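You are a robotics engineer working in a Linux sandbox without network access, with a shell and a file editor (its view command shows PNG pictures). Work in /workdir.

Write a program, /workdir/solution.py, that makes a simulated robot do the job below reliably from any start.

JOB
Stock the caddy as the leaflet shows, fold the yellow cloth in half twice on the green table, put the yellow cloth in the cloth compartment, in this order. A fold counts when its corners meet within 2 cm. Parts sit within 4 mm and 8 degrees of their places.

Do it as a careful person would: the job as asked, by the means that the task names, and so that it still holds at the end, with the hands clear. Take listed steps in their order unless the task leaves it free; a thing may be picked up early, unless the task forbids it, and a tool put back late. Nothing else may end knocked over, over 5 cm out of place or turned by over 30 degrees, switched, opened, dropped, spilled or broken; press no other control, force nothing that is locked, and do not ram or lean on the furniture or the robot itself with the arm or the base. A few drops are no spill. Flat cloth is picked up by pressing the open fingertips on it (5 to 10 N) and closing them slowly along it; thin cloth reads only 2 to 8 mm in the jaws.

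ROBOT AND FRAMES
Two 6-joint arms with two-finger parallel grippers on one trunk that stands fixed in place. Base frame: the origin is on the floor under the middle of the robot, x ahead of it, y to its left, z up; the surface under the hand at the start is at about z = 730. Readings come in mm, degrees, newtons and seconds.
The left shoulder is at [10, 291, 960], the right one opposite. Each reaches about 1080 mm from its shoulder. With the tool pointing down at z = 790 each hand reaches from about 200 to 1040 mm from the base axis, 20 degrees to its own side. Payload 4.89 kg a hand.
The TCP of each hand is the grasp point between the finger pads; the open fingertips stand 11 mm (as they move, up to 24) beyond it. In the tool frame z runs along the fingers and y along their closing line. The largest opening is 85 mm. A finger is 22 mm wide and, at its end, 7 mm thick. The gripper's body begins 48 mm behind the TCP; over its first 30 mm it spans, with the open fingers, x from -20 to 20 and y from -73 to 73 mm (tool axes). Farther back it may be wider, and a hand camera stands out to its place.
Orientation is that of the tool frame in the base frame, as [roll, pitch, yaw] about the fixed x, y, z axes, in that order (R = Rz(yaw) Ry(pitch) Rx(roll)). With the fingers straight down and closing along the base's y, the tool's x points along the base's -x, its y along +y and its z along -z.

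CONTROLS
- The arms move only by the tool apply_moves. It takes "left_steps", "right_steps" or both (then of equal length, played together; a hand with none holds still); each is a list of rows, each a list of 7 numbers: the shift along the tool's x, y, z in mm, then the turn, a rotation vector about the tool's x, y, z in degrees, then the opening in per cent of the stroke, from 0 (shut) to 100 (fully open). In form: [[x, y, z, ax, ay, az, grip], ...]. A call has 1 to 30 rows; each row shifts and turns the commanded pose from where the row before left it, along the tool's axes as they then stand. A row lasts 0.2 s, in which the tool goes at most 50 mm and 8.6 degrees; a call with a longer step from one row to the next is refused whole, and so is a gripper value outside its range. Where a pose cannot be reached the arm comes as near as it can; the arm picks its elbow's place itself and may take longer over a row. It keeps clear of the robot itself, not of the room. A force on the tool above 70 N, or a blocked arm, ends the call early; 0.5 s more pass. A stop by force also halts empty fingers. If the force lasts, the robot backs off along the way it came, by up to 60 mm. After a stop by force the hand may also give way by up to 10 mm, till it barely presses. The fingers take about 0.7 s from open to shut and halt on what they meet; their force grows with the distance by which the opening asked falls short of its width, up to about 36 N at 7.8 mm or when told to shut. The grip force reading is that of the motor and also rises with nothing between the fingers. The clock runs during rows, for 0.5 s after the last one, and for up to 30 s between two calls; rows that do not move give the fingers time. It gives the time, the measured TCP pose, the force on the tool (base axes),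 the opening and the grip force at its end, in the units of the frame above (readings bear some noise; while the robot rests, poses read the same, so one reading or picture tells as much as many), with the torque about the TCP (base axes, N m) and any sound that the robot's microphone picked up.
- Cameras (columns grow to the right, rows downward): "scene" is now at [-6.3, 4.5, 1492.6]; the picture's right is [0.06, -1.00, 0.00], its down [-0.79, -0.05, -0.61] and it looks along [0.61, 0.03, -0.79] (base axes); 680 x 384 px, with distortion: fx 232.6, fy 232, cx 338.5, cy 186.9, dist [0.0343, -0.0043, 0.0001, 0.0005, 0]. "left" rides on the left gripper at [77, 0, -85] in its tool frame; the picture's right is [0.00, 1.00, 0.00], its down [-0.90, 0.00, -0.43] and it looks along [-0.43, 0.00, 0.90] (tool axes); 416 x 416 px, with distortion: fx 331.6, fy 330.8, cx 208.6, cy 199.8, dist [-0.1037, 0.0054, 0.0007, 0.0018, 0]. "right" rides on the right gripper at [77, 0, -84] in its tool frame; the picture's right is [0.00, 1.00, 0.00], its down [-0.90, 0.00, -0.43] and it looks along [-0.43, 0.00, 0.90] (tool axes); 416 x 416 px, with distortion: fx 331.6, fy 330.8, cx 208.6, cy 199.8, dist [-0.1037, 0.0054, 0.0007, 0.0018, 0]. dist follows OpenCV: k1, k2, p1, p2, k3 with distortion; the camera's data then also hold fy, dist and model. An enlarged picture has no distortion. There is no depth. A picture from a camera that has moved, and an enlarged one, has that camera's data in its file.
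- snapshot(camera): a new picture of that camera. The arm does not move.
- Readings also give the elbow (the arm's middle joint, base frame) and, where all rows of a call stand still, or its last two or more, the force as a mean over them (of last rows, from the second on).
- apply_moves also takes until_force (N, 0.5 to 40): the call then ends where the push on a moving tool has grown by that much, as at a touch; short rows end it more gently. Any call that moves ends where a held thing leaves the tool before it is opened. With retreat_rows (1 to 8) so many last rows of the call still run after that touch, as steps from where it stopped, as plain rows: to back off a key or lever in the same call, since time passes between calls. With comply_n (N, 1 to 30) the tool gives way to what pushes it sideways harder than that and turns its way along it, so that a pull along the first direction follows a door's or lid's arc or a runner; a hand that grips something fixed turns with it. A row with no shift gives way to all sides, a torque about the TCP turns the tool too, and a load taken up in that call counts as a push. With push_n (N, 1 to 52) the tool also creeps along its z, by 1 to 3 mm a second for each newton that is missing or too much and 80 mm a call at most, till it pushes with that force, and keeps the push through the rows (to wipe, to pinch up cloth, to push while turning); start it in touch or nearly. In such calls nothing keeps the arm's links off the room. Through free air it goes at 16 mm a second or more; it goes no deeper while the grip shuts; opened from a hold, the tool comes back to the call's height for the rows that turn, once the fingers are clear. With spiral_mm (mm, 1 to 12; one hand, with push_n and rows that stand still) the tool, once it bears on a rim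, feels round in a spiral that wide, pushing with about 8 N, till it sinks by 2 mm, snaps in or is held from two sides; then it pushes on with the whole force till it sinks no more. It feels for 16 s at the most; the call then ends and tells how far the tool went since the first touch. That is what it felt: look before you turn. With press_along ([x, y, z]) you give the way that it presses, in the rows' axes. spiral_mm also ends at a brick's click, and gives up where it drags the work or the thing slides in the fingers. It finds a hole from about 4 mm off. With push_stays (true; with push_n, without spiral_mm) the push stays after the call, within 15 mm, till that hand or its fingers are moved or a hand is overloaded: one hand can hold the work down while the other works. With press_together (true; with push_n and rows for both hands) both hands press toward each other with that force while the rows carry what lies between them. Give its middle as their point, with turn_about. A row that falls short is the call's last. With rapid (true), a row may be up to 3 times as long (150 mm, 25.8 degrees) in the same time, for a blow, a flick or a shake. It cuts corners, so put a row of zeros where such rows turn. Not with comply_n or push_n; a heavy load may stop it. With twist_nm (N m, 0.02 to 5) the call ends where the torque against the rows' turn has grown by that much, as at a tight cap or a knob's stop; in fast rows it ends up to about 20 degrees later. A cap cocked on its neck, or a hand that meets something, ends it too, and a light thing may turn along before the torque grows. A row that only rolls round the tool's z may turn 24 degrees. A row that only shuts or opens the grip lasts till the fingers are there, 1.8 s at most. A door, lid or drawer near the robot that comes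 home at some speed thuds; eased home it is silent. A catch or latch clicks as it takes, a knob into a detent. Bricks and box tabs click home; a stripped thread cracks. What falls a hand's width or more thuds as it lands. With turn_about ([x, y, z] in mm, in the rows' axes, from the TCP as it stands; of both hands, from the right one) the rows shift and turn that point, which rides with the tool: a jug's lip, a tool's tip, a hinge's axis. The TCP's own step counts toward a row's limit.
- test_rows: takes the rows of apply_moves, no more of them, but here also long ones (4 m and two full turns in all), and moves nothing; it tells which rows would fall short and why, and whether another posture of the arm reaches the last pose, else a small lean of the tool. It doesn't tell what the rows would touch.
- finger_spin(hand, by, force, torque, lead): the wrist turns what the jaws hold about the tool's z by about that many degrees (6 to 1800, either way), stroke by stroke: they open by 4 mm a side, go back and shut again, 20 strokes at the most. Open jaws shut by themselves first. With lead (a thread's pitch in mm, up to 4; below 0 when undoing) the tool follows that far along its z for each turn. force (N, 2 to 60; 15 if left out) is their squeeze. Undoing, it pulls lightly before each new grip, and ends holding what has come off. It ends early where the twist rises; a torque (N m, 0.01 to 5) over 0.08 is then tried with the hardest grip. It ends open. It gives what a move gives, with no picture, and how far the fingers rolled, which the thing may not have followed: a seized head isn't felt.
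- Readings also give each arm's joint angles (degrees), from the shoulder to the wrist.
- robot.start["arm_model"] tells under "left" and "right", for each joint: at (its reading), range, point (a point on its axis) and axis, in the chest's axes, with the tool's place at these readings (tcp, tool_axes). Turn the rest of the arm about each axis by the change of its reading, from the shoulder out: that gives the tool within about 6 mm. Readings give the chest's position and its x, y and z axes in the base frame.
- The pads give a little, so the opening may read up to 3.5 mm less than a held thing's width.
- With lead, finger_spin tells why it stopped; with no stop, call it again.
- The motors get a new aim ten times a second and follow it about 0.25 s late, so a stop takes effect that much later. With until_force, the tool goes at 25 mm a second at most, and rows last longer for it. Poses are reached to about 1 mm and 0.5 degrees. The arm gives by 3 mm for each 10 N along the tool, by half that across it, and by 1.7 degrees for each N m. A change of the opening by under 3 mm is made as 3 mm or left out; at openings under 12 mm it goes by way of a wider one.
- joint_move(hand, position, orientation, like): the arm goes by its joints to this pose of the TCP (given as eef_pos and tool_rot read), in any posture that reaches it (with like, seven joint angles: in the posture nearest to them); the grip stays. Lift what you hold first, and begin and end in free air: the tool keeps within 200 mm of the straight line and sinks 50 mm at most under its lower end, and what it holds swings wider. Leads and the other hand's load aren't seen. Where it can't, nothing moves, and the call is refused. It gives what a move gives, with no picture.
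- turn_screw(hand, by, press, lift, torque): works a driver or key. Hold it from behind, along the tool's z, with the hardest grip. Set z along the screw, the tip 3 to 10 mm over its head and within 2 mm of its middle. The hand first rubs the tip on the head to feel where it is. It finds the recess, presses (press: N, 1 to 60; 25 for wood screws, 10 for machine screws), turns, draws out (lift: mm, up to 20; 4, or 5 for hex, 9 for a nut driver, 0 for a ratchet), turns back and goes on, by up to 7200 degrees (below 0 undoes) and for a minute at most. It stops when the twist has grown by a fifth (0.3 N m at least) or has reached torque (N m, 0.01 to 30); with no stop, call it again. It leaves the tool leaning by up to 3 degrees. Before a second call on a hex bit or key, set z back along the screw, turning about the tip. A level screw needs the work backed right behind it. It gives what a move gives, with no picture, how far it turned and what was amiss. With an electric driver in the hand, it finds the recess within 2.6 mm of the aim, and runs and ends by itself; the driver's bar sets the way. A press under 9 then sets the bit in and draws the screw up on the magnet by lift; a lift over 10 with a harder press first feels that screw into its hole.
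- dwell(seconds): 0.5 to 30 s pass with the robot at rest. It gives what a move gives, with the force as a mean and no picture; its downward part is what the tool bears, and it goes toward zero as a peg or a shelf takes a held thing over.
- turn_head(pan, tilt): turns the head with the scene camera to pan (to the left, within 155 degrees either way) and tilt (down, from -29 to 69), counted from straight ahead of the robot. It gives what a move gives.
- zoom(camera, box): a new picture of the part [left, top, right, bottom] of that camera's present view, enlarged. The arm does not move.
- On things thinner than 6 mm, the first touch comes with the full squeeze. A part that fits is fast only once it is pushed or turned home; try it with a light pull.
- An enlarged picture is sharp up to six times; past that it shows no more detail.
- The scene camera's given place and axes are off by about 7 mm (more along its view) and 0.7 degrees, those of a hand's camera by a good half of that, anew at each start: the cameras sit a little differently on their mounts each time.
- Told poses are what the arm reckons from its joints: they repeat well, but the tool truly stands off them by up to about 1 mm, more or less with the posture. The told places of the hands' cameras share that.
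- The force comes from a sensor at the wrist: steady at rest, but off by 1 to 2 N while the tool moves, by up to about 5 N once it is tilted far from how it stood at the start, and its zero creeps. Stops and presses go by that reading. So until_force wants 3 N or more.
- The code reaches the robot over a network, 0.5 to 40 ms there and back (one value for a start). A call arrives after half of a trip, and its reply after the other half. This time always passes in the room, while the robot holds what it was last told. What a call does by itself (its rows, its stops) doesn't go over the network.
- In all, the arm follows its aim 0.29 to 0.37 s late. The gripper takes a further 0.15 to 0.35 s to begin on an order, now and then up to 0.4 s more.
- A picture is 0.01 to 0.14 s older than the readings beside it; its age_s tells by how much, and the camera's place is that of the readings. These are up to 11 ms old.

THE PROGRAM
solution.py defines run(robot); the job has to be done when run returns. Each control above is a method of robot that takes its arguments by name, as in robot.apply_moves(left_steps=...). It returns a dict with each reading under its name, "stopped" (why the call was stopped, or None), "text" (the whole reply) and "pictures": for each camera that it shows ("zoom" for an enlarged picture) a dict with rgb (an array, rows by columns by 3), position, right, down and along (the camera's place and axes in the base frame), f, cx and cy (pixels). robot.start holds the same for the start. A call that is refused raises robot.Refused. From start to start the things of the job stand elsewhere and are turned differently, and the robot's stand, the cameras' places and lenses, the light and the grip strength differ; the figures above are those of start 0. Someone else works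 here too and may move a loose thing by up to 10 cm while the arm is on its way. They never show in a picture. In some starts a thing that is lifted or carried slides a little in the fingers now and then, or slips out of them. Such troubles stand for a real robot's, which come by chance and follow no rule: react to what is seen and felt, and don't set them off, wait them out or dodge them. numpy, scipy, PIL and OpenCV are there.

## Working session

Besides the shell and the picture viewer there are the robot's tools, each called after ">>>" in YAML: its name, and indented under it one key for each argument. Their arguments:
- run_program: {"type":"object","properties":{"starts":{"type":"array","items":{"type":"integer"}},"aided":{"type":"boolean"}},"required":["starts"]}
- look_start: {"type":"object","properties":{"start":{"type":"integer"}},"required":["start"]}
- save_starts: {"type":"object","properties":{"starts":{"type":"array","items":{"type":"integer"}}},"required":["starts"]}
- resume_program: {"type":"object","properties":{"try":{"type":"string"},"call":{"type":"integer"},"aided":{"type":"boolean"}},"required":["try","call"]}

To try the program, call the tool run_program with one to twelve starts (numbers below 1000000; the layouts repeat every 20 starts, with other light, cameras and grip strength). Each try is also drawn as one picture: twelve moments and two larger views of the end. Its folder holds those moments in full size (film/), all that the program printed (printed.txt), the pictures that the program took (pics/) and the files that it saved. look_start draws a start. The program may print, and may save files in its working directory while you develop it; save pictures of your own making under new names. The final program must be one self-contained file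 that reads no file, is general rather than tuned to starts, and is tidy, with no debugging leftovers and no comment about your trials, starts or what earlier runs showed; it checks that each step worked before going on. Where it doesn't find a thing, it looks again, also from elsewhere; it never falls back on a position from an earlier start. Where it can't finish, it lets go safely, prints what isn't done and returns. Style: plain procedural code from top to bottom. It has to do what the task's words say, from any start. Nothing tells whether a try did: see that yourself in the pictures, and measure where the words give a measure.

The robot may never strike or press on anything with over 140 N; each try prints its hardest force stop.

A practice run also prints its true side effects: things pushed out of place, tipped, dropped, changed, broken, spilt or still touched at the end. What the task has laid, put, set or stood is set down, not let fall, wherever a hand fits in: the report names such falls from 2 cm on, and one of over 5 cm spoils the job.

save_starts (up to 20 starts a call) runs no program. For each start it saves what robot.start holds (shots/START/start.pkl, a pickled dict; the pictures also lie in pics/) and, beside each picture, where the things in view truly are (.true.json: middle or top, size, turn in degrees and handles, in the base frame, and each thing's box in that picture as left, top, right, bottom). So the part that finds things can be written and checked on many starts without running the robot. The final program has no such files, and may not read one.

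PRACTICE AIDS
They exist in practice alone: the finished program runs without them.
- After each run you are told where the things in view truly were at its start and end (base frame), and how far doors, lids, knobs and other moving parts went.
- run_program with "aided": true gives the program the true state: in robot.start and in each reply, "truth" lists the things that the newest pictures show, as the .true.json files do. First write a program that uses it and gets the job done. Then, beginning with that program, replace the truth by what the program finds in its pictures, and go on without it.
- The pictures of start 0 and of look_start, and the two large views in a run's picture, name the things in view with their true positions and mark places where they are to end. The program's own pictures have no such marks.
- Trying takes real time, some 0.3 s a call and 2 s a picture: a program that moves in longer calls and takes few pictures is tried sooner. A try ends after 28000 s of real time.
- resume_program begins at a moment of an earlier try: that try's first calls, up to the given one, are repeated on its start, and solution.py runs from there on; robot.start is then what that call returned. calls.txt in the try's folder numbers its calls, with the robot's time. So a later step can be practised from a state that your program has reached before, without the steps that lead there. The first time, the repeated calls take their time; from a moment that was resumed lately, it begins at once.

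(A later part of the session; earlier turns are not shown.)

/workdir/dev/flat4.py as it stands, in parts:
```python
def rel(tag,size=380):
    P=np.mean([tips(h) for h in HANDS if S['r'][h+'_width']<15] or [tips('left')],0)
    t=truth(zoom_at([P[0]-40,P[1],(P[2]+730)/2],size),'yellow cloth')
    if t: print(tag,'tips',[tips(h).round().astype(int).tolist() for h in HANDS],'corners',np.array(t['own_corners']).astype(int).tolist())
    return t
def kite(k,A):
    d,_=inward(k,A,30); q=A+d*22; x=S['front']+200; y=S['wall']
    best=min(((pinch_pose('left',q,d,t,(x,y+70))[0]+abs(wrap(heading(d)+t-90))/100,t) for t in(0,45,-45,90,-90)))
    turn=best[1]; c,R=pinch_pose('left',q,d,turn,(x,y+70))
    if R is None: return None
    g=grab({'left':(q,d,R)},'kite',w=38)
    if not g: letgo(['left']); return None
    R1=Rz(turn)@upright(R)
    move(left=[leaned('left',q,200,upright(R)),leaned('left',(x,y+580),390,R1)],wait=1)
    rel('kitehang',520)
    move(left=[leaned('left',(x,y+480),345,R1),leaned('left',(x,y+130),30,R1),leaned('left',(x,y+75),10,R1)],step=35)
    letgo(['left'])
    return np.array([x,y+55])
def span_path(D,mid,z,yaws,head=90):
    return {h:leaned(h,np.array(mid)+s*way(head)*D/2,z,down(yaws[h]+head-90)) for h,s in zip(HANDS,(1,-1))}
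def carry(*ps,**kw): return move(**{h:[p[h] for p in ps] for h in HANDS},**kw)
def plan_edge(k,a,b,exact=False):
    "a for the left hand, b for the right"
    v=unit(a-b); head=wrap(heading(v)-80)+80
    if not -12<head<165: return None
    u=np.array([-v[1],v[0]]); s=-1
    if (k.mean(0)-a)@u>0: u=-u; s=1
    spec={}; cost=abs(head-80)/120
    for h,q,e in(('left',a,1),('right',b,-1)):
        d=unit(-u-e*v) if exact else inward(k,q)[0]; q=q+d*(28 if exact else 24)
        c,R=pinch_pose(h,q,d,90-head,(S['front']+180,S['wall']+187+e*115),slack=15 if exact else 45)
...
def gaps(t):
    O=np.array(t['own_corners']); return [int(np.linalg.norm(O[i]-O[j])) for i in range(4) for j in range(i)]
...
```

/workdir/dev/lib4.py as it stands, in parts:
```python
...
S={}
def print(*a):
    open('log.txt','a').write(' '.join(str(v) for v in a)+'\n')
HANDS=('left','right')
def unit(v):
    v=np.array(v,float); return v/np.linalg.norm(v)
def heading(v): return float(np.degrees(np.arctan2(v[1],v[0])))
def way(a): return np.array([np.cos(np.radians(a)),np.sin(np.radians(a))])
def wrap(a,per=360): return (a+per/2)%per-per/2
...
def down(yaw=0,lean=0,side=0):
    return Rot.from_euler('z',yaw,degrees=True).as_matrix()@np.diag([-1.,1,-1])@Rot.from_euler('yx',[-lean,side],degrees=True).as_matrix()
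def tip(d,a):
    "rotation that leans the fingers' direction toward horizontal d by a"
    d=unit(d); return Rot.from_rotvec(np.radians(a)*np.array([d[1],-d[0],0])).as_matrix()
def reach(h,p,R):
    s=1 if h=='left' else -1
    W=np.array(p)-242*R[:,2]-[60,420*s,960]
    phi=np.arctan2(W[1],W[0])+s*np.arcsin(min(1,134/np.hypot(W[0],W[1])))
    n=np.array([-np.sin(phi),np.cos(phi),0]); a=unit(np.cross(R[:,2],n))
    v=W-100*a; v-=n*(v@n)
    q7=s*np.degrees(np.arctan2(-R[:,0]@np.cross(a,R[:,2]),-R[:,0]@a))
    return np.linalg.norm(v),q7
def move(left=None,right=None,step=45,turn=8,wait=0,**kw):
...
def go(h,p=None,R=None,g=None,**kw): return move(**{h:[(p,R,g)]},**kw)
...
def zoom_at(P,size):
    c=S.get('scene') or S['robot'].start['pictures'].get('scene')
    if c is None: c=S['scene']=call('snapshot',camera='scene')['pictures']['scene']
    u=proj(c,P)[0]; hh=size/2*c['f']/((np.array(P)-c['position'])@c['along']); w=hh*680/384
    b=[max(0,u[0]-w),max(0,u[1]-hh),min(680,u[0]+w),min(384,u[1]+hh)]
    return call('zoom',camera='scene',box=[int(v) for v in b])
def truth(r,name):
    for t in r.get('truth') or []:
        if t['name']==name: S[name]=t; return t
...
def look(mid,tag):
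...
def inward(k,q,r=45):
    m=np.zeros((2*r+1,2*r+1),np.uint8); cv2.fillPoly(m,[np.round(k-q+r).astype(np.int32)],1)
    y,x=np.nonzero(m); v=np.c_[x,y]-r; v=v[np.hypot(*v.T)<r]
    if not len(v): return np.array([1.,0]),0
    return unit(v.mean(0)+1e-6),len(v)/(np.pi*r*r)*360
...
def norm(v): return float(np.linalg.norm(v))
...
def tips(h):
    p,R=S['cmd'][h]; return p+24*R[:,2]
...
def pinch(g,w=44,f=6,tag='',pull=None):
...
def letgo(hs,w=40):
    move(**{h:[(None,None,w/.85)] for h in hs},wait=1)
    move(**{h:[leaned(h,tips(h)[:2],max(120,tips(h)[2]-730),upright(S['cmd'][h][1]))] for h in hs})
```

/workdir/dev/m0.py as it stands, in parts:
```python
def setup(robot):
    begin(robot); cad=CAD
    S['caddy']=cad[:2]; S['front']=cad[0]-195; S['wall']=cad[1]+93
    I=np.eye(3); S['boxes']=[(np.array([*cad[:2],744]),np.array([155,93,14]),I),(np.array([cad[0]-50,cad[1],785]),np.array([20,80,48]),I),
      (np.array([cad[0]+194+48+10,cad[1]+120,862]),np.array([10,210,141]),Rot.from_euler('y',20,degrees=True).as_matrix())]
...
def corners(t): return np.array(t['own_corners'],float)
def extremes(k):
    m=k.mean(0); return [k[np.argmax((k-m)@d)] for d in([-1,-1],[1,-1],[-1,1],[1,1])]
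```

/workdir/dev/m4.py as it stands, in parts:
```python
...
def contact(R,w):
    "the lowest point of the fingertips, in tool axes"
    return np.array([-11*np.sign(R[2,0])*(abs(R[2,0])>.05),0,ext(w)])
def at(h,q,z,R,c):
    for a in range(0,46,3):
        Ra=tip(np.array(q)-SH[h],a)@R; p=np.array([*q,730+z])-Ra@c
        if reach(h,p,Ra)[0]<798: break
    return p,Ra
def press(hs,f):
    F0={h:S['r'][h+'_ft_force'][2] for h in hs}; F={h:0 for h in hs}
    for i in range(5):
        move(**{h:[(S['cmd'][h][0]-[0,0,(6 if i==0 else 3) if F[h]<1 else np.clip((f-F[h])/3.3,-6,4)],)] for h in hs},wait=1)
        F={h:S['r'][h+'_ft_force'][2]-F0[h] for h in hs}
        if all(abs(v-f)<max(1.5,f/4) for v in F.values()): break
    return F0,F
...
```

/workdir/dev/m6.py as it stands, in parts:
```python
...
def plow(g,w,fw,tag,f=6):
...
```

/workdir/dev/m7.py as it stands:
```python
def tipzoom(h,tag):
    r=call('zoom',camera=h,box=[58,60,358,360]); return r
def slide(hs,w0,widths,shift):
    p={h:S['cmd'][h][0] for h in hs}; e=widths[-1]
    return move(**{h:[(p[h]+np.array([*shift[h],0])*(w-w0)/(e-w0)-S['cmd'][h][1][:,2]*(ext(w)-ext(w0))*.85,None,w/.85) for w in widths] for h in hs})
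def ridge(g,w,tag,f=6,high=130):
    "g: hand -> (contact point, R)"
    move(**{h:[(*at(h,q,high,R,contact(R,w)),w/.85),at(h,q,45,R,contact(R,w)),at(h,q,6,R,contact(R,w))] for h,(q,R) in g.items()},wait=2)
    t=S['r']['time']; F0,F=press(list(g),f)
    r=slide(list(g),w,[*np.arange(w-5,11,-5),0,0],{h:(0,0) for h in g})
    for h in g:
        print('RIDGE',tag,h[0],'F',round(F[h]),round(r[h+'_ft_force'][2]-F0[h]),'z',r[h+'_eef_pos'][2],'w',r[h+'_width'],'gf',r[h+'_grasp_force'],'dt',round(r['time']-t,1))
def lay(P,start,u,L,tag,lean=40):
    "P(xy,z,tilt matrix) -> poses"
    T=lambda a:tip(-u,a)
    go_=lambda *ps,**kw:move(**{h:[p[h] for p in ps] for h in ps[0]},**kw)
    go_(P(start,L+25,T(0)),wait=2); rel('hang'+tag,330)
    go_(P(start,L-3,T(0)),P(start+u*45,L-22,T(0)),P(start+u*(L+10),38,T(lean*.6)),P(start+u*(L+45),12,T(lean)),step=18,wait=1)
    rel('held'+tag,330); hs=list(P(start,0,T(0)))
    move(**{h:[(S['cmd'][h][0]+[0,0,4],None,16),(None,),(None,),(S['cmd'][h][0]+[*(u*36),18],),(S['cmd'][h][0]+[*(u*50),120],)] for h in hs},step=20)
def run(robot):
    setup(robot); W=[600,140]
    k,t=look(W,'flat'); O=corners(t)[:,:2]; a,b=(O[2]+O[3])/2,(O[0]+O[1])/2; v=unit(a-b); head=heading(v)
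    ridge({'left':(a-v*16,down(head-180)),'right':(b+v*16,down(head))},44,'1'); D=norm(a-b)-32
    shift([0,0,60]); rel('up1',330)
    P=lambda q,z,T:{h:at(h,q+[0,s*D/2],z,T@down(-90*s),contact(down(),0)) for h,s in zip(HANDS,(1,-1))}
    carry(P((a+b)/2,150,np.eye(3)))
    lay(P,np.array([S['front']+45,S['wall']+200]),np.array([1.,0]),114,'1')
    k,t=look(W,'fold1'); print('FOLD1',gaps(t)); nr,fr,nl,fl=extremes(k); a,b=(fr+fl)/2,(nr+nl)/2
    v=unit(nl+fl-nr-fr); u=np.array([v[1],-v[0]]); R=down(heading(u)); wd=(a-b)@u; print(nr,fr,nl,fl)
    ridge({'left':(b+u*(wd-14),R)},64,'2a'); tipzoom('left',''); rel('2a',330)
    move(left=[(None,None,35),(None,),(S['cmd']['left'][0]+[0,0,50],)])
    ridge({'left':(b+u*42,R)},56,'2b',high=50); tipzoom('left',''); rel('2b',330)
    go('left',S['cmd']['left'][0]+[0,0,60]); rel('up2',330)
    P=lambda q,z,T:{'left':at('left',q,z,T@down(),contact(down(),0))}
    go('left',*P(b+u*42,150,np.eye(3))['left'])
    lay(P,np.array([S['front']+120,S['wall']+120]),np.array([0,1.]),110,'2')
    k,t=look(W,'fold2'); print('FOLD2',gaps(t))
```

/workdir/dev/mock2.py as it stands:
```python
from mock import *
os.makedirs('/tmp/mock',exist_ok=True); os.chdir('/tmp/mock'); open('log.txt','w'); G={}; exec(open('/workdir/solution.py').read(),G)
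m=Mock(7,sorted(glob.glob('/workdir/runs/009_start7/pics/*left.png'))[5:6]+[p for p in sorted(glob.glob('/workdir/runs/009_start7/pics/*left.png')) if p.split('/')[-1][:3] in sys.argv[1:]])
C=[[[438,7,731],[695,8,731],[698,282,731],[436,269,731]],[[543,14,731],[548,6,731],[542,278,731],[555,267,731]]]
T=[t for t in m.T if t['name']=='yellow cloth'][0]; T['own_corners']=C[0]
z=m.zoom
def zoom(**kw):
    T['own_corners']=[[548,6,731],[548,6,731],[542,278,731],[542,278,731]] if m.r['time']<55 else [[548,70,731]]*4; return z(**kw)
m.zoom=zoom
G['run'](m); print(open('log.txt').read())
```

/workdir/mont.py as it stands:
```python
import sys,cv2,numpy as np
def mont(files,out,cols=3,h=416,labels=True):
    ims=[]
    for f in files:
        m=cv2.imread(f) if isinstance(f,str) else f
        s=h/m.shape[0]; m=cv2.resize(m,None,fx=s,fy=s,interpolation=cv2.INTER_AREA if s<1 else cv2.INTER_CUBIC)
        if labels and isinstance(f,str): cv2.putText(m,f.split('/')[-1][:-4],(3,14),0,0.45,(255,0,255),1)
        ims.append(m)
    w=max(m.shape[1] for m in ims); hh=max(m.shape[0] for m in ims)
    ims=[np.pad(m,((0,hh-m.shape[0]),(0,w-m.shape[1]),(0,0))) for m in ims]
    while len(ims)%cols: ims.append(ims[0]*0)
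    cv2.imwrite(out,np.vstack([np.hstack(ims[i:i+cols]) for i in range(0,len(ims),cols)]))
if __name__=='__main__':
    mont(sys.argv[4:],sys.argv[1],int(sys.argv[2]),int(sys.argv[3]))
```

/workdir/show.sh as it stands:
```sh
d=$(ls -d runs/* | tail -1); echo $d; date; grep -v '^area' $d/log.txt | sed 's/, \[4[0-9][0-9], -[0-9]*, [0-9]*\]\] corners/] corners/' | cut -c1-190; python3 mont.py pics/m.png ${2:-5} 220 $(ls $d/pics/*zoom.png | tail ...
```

View /workdir/pics/m.png

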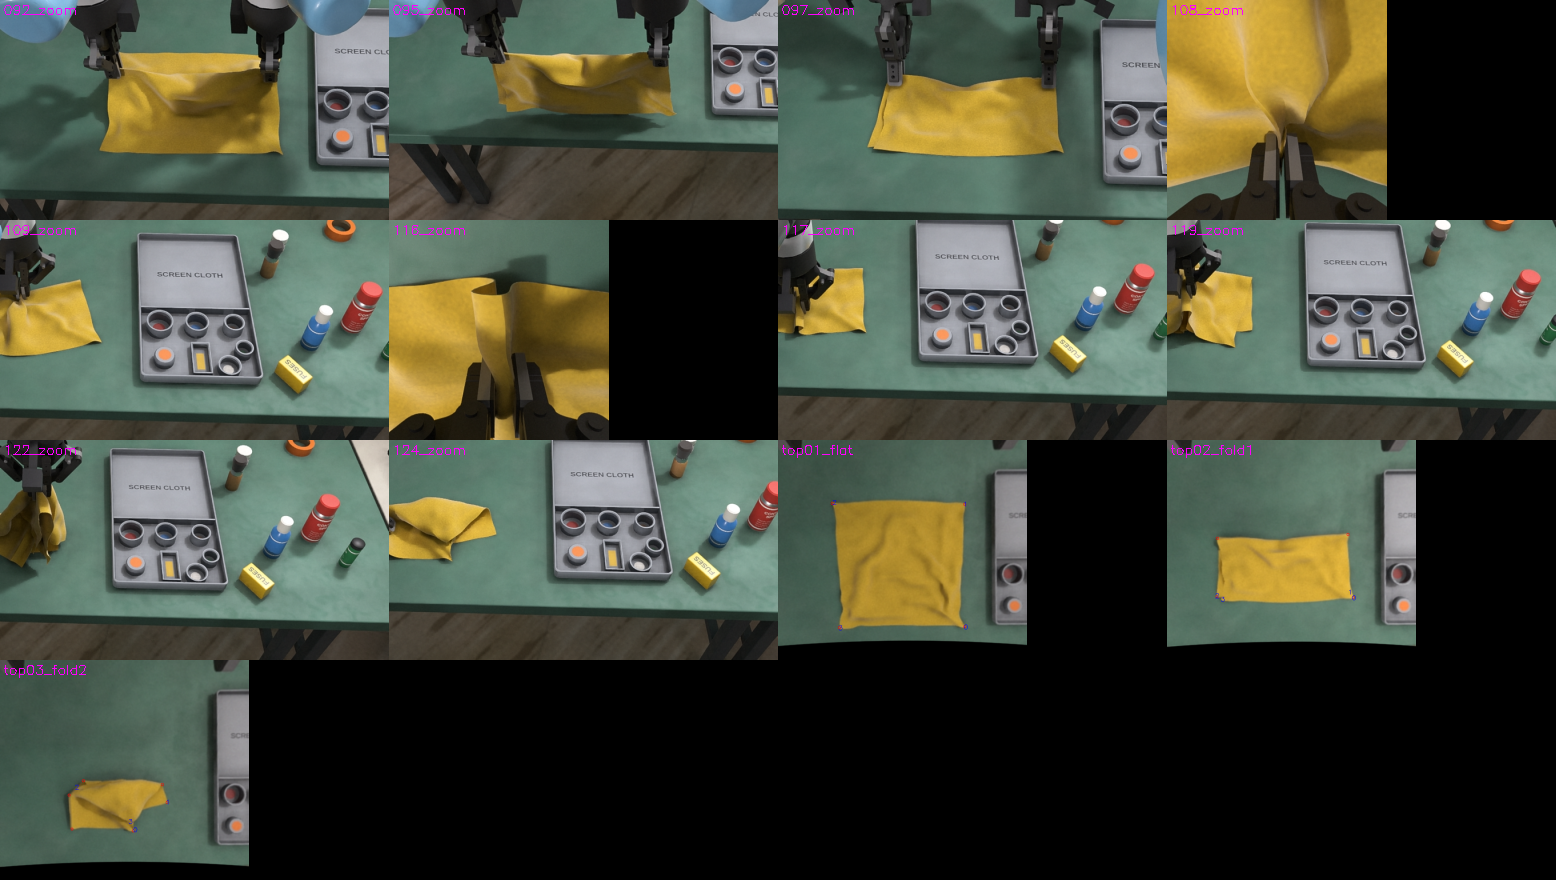

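```bash
cd /workdir; python3 mont.py pics/m.png 3 620 runs/017_start7/pics/116_zoom.png runs/015_start7/cam_b_left.png runs/015_start7/cam_e_left.png; cat runs/017_start7/pics/116_zoom.json
```

```text
{"position": [466.9, 151.4, 840.4], "right": [-0.0136, 0.9999, -0.0019], "down": [0.9011, 0.0131, 0.4333], "along": [0.4332, 0.0042, -0.9012], "f": 436.7, "cx": 209.6, "cy": 193.3, "age_s": 0.023}
```

View /workdir/pics/m.png

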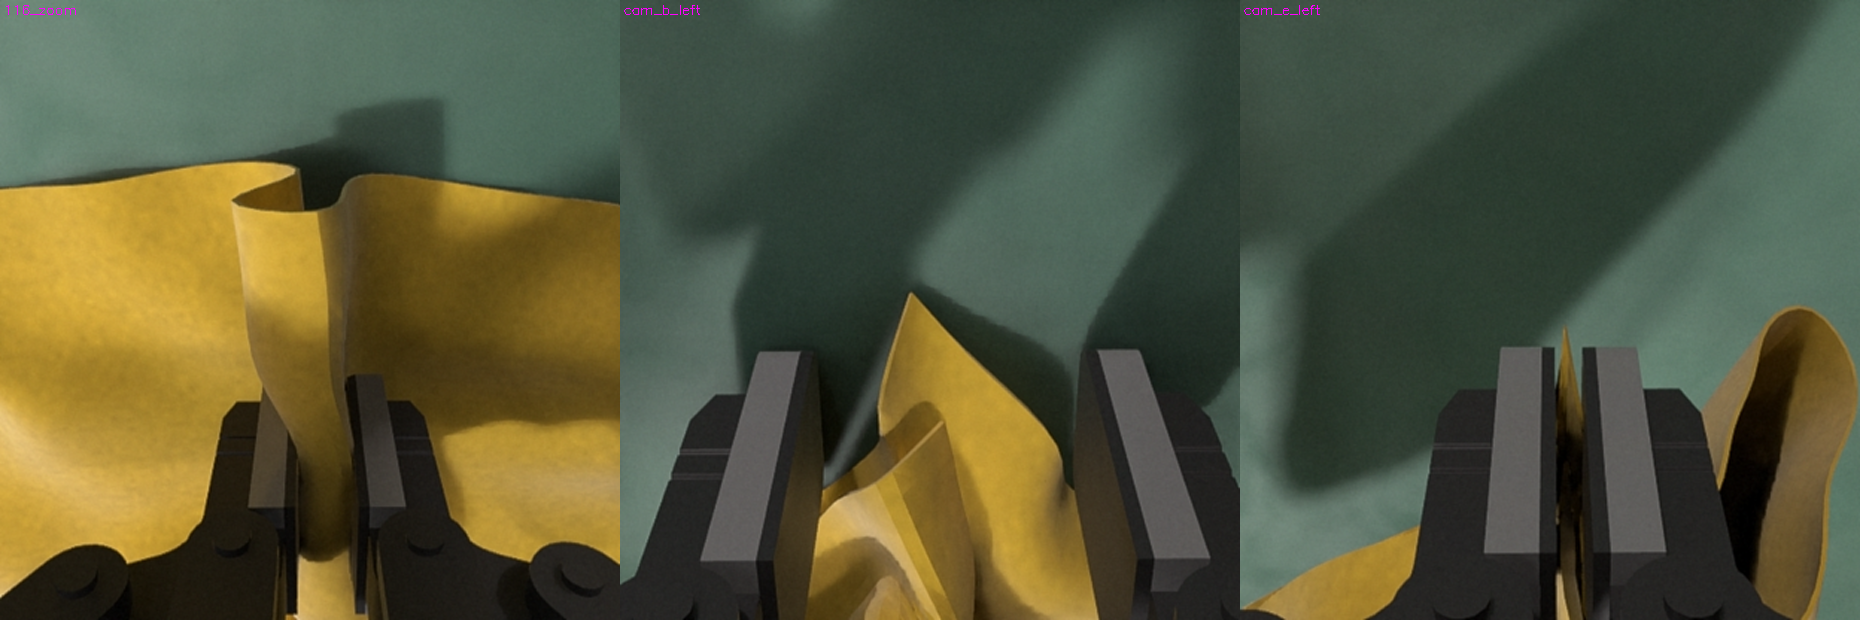

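```bash
cd /workdir; python3 - <<'E'
s=open('dev/m7.py').read()
i=s.index('def run(robot)')
s=s[:i]+'''def rel(tag,size=380):
    P=np.mean([tips(h) for h in HANDS if S['r'][h+'_width']<15] or [tips('left')],0) if '1' in tag else tips('left')
    t=truth(zoom_at([P[0]-20,P[1],(P[2]+730)/2],size),'yellow cloth')
    if t: print(tag,'tips',tips('left').round().astype(int).tolist(),'corners',np.array(t['own_corners']).astype(int).tolist())
    return t
def run(robot):
    setup(robot); W=[600,140]
    k,t=look(W,'flat'); O=corners(t)[:,:2]; a,b=O[2]+unit(O[3]-O[2])*138,O[1]+unit(O[0]-O[1])*136; v=unit(a-b); head=heading(v)
    ridge({'left':(a-v*16,down(head-180)),'right':(b+v*16,down(head))},44,'1'); D=246
    P=lambda q,z,T:{h:at(h,q+[0,s*D/2],z,T@down(-90*s),contact(down(),0)) for h,s in zip(HANDS,(1,-1))}
    carry(P((a+b)/2,150,np.eye(3)))
    lay(P,np.array([S['front']+45,S['wall']+200]),np.array([1.,0]),114,'1')
    k,t=look(W,'fold1'); print('FOLD1',gaps(t)); nr,fr,nl,fl=extremes(k); a,b=(fr+fl)/2,(nr+nl)/2
    v=unit(nl+fl-nr-fr); u=np.array([v[1],-v[0]]); R=down(heading(u)); wd=(a-b)@u; print(nr,fr,nl,fl); q=b+u*58
    ridge({'left':(q,R)},80,'2a',8); tipzoom('left',''); rel('2a',330)
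    move(left=[(S['cmd']['left'][0]+[0,0,8],None,10),(None,None,60),(None,)]); tipzoom('left','')
    ridge({'left':(q,R)},52,'2b',8,high=8); tipzoom('left',''); rel('2b',330)
    go('left',S['cmd']['left'][0]+[0,0,50]); rel('up2',330)
    P=lambda q,z,T:{'left':at('left',q,z,T@down(),contact(down(),0))}
    go('left',*P(q,125,np.eye(3))['left'])
    lay(P,np.array([S['front']+120,S['wall']+120]),np.array([0,1.]),80,'2')
    k,t=look(W,'fold2'); print('FOLD2',gaps(t))
    c=min(extremes(k),key=lambda e:norm(e-corners(t)[:,:2].mean(0))); d=inward(k,c)[0]; R=down(heading(d))
    plow({'left':(c+d*25,d,R)},84,10,'3'); tipzoom('left','')
    cx,cy=S['caddy']; u=unit([-1,-1]); e=np.array([cx+66,cy])+u*78; R=down(45); P=lambda s,z:at('left',e-u*s,z,R,contact(R,0))
    move(left=[(S['cmd']['left'][0]+[*(d*60),110],),(S['cmd']['left'][0]+[*(d*90),215],),P(150,215)],wait=2); rel('hang3',330)
    move(left=[P(150,178),P(120,150),P(25,40),P(0,14)],step=20); rel('held3',300)
    go('left',None,None,25,wait=2); go('left',S['cmd']['left'][0]+[0,0,150])
    k,t=look([cx+66,cy+40],'stow'); print('STOW',gaps(t))
'''
s=s.replace("at(h,q,45,R,","at(h,q,min(45,high),R,").replace("(S['cmd'][h][0]+[*(u*36),18],),(S['cmd'][h][0]+[*(u*50),120],)","(S['cmd'][h][0]+[*(u*(150-L)),24],),(S['cmd'][h][0]+[*(u*(150-L)),120],)")
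open('dev/m7.py','w').write(s)
E
cat dev/lib4.py dev/flat4.py dev/m0.py dev/m4.py dev/m6.py dev/m7.py > solution.py; cd dev; python3 mock2.py 106 130 145 2>&1 | grep -i 'close\|reach\|error\|Trace\|line'
```

```text
(no output)
```

>>> resume_program:
  try: "runs/009_start7"
  call: 60
  aided: true

```text
start 7: the program ran to its end; ended at 211 s after 53 calls; force stops 0; side effects: none; picture: runs/018_start7/film.png
truly, at the start (base frame, mm): contact spray can middle [567.0, -401.0, 778.0], turned -62.0 degrees; screen cleaner middle [529.0, -324.0, 775.0], turned 109.0 degrees; dusting brush middle [681.0, -279.0, 768.0], turned 154.0 degrees; solder dispenser middle [510.0, -444.0, 761.0], turned 134.0 degrees; heat paste middle [743.0, -307.0, 749.0], turned 160.0 degrees; orange tape roll middle [792.0, -434.0, 739.0], turned -178.0 degrees; fuse pack middle [460.0, -281.0, 745.0], turned -52.0 degrees; yellow cloth middle [634.0, 149.0, 748.0], its own corners [[541.0, 184.0, 736.0], [581.0, 135.0, 731.0], [693.0, 65.0, 731.0], [655.0, 209.0, 741.0]], 24% lying open; green table top [748.0, 27.0, 730.0], turned -90.0 degrees; cloth compartment top [669.0, -140.0, 736.0], turned -90.0 degrees; grey caddy middle [603.0, -140.0, 744.0], turned -90.0 degrees
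truly, at the end (base frame, mm): contact spray can middle [567.0, -401.0, 778.0], turned -62.0 degrees; screen cleaner middle [529.0, -324.0, 775.0], turned 109.0 degrees; dusting brush middle [681.0, -279.0, 768.0], turned 154.0 degrees; solder dispenser middle [510.0, -444.0, 761.0], turned 134.0 degrees; heat paste middle [743.0, -307.0, 749.0], turned 160.0 degrees; orange tape roll middle [792.0, -434.0, 739.0], turned -178.0 degrees; fuse pack middle [460.0, -281.0, 745.0], turned -52.0 degrees; yellow cloth middle [655.0, -139.0, 751.0], its own corners [[585.0, -197.0, 756.0], [585.0, -195.0, 755.0], [583.0, -197.0, 753.0], [615.0, -189.0, 737.0]], 18% lying open; green table top [748.0, 27.0, 730.0], turned -90.0 degrees; cloth compartment top [669.0, -140.0, 736.0], turned -90.0 degrees; leaflet middle [966.0, -95.0, 863.0], turned -92.0 degrees; grey caddy middle [603.0, -140.0, 744.0], turned -90.0 degrees
```

```bash
cd /workdir; bash show.sh 11 5
```

```text
runs/018_start7
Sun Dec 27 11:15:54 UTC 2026
flat cloth [568.0, 142.0, 734.0] [[438.0, 7.0, 731.0], [695.0, 8.0, 731.0], [698.0, 282.0, 736.0], [436.0, 269.0, 731.0]] 0.88 {'top_z': 747.0}
RIDGE 1 l F 5 5 z 755.4 w 2.1 gf 11.8 dt 15.5
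RIDGE 1 r F 5 4 z 755.4 w 2.1 gf 34.0 dt 15.5
hang1 tips [453, 276, 869] corners [[448, 12, 748], [446, 19, 746], [459, 295, 745], [450, 282, 749]]
held1 tips [612, 276, 742] corners [[494, 11, 731], [490, 19, 731], [491, 294, 731], [493, 286, 735]]
fold1 cloth [554.0, 153.0, 733.0] [[494.0, 11.0, 731.0], [490.0, 19.0, 731.0], [491.0, 294.0, 731.0], [493.0, 286.0, 735.0]] 0.5 {'top_z': 742.0}
FOLD1 [8, 283, 275, 275, 267, 9]
[495.  13.] [627.  19.] [490. 293.] [621. 293.]
RIDGE 2a l F 7 8 z 755.8 w 3.2 gf 15.5 dt 6.4
2a tips [550, 154, 728] corners [[496, 43, 731], [492, 46, 731], [495, 265, 731], [495, 249, 736]]
RIDGE 2b l F 8 7 z 755.8 w 3.9 gf 5.0 dt 10.2
2b tips [550, 154, 729] corners [[493, 67, 732], [492, 67, 731], [494, 248, 731], [495, 231, 735]]
up2 tips [550, 154, 779] corners [[490, 89, 731], [490, 91, 731], [492, 228, 731], [494, 213, 736]]
hang2 tips [528, 73, 835] corners [[468, 53, 750], [473, 63, 742], [474, 81, 734], [475, 90, 753]]
held2 tips [528, 198, 742] corners [[466, 114, 734], [471, 107, 734], [477, 100, 734], [471, 121, 731]]
fold2 cloth [535.0, 174.0, 735.0] [[466.0, 114.0, 735.0], [471.0, 107.0, 735.0], [477.0, 100.0, 734.0], [471.0, 120.0, 731.0]] 0.25 {'top_z': 754.0}
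FOLD2 [8, 17, 9, 8, 13, 21]
PLOW 3 l F 5 10 z 755.3 w 3.9 gf 34.0 dt 7.1
hang3 tips [720, -89, 945] corners [[708, -102, 969], [709, -101, 974], [706, -106, 972], [719, -93, 953]]
held3 tips [614, -195, 744] corners [[602, -208, 767], [603, -207, 772], [600, -212, 770], [613, -199, 751]]
stow cloth [655.0, -139.0, 751.0] [[585.0, -197.0, 756.0], [585.0, -195.0, 755.0], [583.0, -197.0, 753.0], [615.0, -189.0, 737.0]] 0.18 {'top_z': 777.0}
STOW [2, 3, 3, 36, 35, 36]
```

View /workdir/pics/m.png

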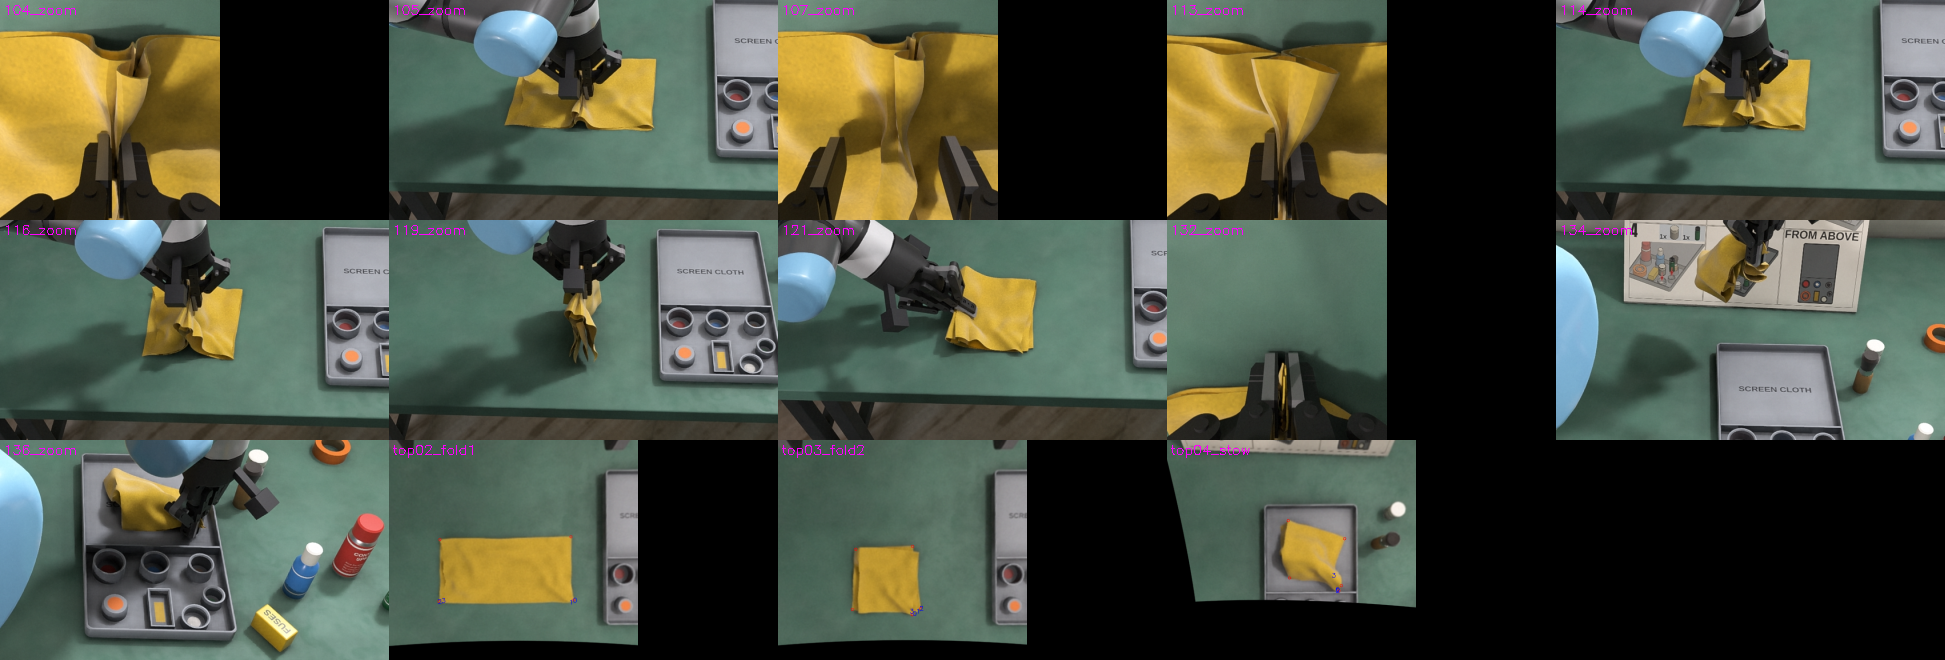

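```bash
cd /workdir; cat > dev/m8.py <<'E'
def iron(g,w,f):
    "g: hand -> (point, R, shift)"
    move(**{h:[(*at(h,q,max(70,tips(h)[2]-800),R,contact(R,0)),0),at(h,q,8,R,contact(R,0))] for h,(q,R,s) in g.items()},wait=2)
    F0,F=press(list(g),f); r=slide(list(g),0,[*np.arange(14,w,8),w,w],{h:g[h][2] for h in g})
    print('IRON',[(round(F[h]),round(r[h+'_ft_force'][2]-F0[h])) for h in g])
    move(**{h:[(S['cmd'][h][0]+[0,0,70],)] for h in g})
def sides(t):
    O=corners(t); print('SIDES',np.linalg.norm(O-np.roll(O,-1,0),axis=1).round(),'diag',round(norm(O[0]-O[2])),round(norm(O[1]-O[3])),'z',O[:,2]); return O[:,:2]
def Rn(h,d):
    return min((down(wrap(heading(d)+f)) for f in(0,180)),key=lambda R:abs(reach(h,[600,140,760],R)[1]))
def run(robot):
    setup(robot); W=[600,140]
    k,t=look(W,'flat'); O=sides(t); m=O.mean(0); d=[unit(m-q) for q in O]
    g={h:(O[i]+d[i]*24,Rn(h,d[i])) for h,i in(('left',2),('right',1))}
    g['right']=(g['right'][0],tip(d[1],-14)@g['right'][1])
    pinch(g,38); letgo(HANDS)
    k,t=look(W,'hurt'); O=sides(t)
    for pairs in((('left',3),('right',0)),(('left',2),),(('left',1),)):
        if len(pairs)==1 and pairs[0][1]==2: go('right',[480,-300,1000])
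        iron({h:(O[i]+d[i]*52,Rn(h,way(heading(d[i])+90)),-d[i]*38) for h,i in pairs},76,6)
    k,t=look(W,'A'); O=sides(t)
    for pairs in((('left',3),('right',0)),(('left',2),),(('left',1),)):
        if len(pairs)==1 and pairs[0][1]==2: go('right',[480,-300,1000])
        iron({h:(O[i]+d[i]*36,Rn(h,d[i]),d[i]*0) for h,i in pairs},66,6)
    k,t=look(W,'B'); O=sides(t)
E
cat dev/lib4.py dev/flat4.py dev/m0.py dev/m4.py dev/m6.py dev/m7.py dev/m8.py > solution.py; cd dev; python3 mock2.py 106 130 145 2>&1 | grep -i 'close\|reach\|error\|Trace\|line'
```

```text
(no output)
```

>>> resume_program:
  try: "runs/009_start7"
  call: 60
  aided: true

```text
start 7: the program ran to its end; ended at 222 s after 64 calls; force stops 0; side effects: none; picture: runs/019_start7/film.png
truly, at the start (base frame, mm): contact spray can middle [567.0, -401.0, 778.0], turned -62.0 degrees; screen cleaner middle [529.0, -324.0, 775.0], turned 109.0 degrees; dusting brush middle [681.0, -279.0, 768.0], turned 154.0 degrees; solder dispenser middle [510.0, -444.0, 761.0], turned 134.0 degrees; heat paste middle [743.0, -307.0, 749.0], turned 160.0 degrees; orange tape roll middle [792.0, -434.0, 739.0], turned -178.0 degrees; fuse pack middle [460.0, -281.0, 745.0], turned -52.0 degrees; yellow cloth middle [634.0, 149.0, 748.0], its own corners [[541.0, 184.0, 736.0], [581.0, 135.0, 731.0], [693.0, 65.0, 731.0], [655.0, 209.0, 741.0]], 24% lying open; green table top [748.0, 27.0, 730.0], turned -90.0 degrees; cloth compartment top [669.0, -140.0, 736.0], turned -90.0 degrees; grey caddy middle [603.0, -140.0, 744.0], turned -90.0 degrees
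truly, at the end (base frame, mm): contact spray can middle [567.0, -401.0, 778.0], turned -62.0 degrees; screen cleaner middle [529.0, -324.0, 775.0], turned 109.0 degrees; dusting brush middle [681.0, -279.0, 768.0], turned 154.0 degrees; solder dispenser middle [510.0, -444.0, 761.0], turned 134.0 degrees; heat paste middle [743.0, -307.0, 749.0], turned 160.0 degrees; orange tape roll middle [792.0, -434.0, 739.0], turned -178.0 degrees; fuse pack middle [460.0, -281.0, 745.0], turned -52.0 degrees; yellow cloth middle [610.0, 92.0, 732.0], its own corners [[478.0, -49.0, 732.0], [748.0, -36.0, 731.0], [740.0, 232.0, 735.0], [477.0, 224.0, 732.0]], 97% lying open; green table top [748.0, 27.0, 730.0], turned -90.0 degrees; cloth compartment top [671.0, -151.0, 736.0], turned -90.0 degrees; grey caddy middle [605.0, -151.0, 744.0], turned -90.0 degrees
```

```bash
cd /workdir; d=$(ls -d runs/* | tail -1); grep -v '^area' $d/log.txt | cut -c1-170; python3 - $d <<'E'
import cv2,sys,glob,numpy as np
ims=[cv2.resize(cv2.imread(p)[40:420,60:440],None,fx=1.3,fy=1.3) for p in sorted(glob.glob(sys.argv[1]+'/top*.png'))]
cv2.imwrite('pics/m.png',np.hstack(ims))
E
```

```text
flat cloth [568.0, 142.0, 734.0] [[438.0, 7.0, 731.0], [695.0, 8.0, 731.0], [698.0, 282.0, 736.0], [436.0, 269.0, 731.0]] 0.88 {'top_z': 747.0}
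SIDES [257. 274. 262. 262.] diag 378 368 z [731. 731. 736. 731.]
PINCH  l w0 38 F 5 7 w 2.1 gf 34 34 dt 2.6
PINCH  r w0 38 F 5 4 w 1.6 gf 34 33 dt 2.6
hurt cloth [577.0, 138.0, 734.0] [[447.0, -4.0, 731.0], [695.0, 9.0, 731.0], [704.0, 277.0, 735.0], [441.0, 268.0, 733.0]] 0.89 {'top_z': 751.0}
SIDES [248. 268. 263. 272.] diag 381 363 z [731. 731. 735. 733.]
IRON [(1, 2), (10, 3)]
IRON [(6, 4)]
IRON [(7, 5)]
A cloth [612.0, 91.0, 732.0] [[472.0, -46.0, 731.0], [746.0, -47.0, 730.0], [752.0, 224.0, 735.0], [478.0, 232.0, 732.0]] 0.96 {'top_z': 738.0}
SIDES [274. 271. 274. 278.] diag 389 387 z [731. 730. 735. 732.]
IRON [(2, 7), (8, 6)]
IRON [(5, 4)]
IRON [(6, 6)]
B cloth [610.0, 92.0, 732.0] [[478.0, -49.0, 732.0], [748.0, -36.0, 731.0], [740.0, 232.0, 735.0], [477.0, 224.0, 732.0]] 0.97 {'top_z': 740.0}
SIDES [270. 268. 263. 273.] diag 384 376 z [732. 731. 735. 732.]
```

View /workdir/pics/m.png

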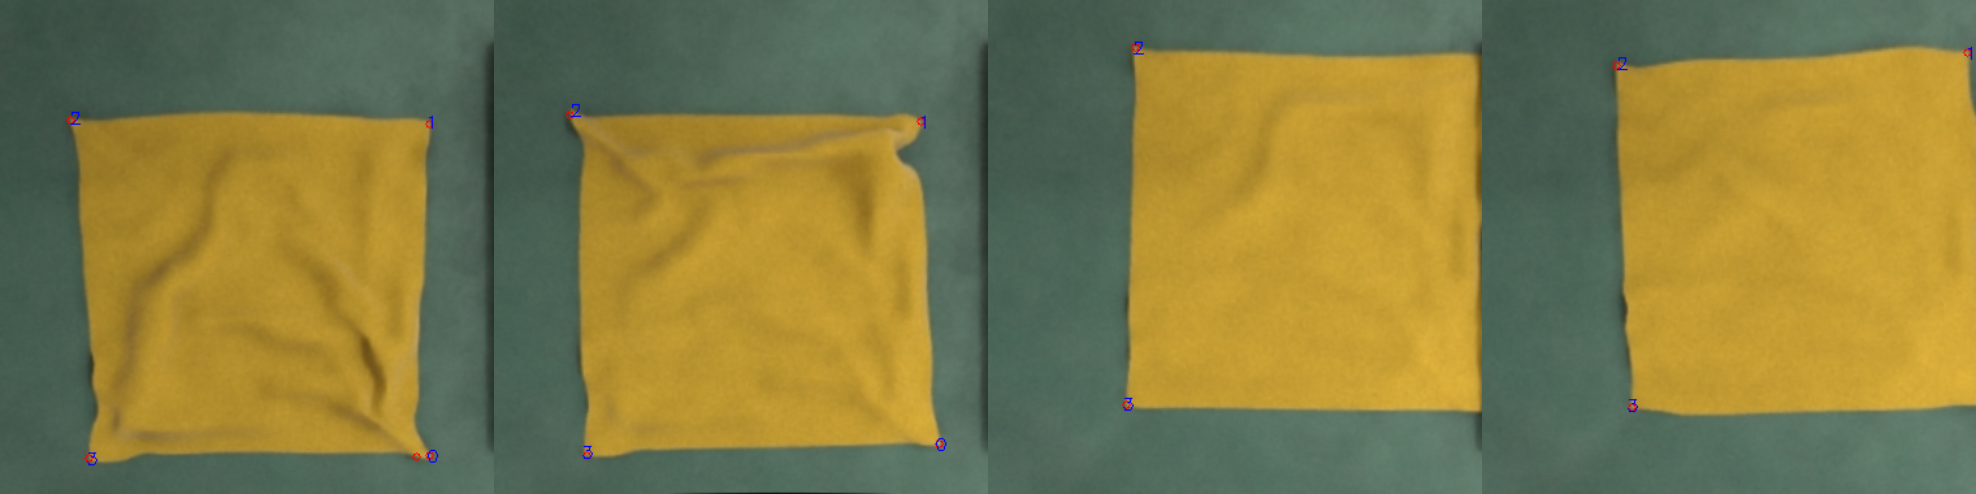

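```bash
cd /workdir; cat seq.py; ls -d runs/009*; python3 seq.py 009 160 0 1 2 3 4 5 7 13 2>&1 | tail -3; python3 -c "
import pickle
s=pickle.load(open('shots/0/start.pkl','rb'))
for j in s['arm_model']['left']['joints'] if isinstance(s['arm_model']['left'],dict) and 'joints' in s['arm_model']['left'] else [s['arm_model']['left']]: print(j)"
```

```text
import sys,glob,cv2,numpy as np
run=sys.argv[1]; H=int(sys.argv[2]); rows=[]
for s in sys.argv[3:]:
    ims=[]
    for f in sorted(glob.glob(f'runs/{run}_start{s}/top*.png')):
        im=cv2.imread(f); im=cv2.resize(im,(H*im.shape[1]//im.shape[0],H),interpolation=cv2.INTER_AREA); cv2.putText(im,s+' '+f.split('top')[-1][:-4],(2,12),0,.45,(255,255,255),1); ims.append(im)
    if ims: rows.append(np.hstack(ims))
W=max(r.shape[1] for r in rows)
cv2.imwrite('pics/m.png',np.vstack([np.pad(r,((0,0),(0,W-r.shape[1]),(0,0))) for r in rows]))
runs/009_start0
runs/009_start1
runs/009_start11
runs/009_start13
runs/009_start2
runs/009_start3
runs/009_start4
runs/009_start7
{'at': [21.3, 15.62, 0.0, 94.39, 109.99, 89.98, 21.29], 'range': [[-170.0, 170.0], [-95.0, 112.0], [0.0, 0.0], [2.0, 164.0], [-66.0, 273.0], [-170.0, 170.0], [-175.0, 175.0]], 'point': [[60.0, 420.0, 0.0], [9.9, 291.4, 0.0], [9.9, 291.4, 0.0], [164.1, 371.9, 409.3], [507.3, 238.1, 275.2], [461.2, 119.8, 275.2], [554.3, 83.4, 175.1]], 'axis': [[0.0, 0.0, -1.0], [0.3632, 0.9317, 0.0], [0.0, 0.0, 0.0], [0.3632, 0.9317, 0.0], [-0.3632, -0.9317, 0.0], [0.9317, -0.3632, -0.0004], [0.0004, 0.0001, 1.0]], 'slides': [False, False, False, False, False, False, False], 'tcp': [554.2, 83.4, 33.1], 'tool_axes': [[-1.0, 0.0001, 0.0004], [0.0001, 1.0, -0.0001], [-0.0004, -0.0001, -1.0]]}
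```

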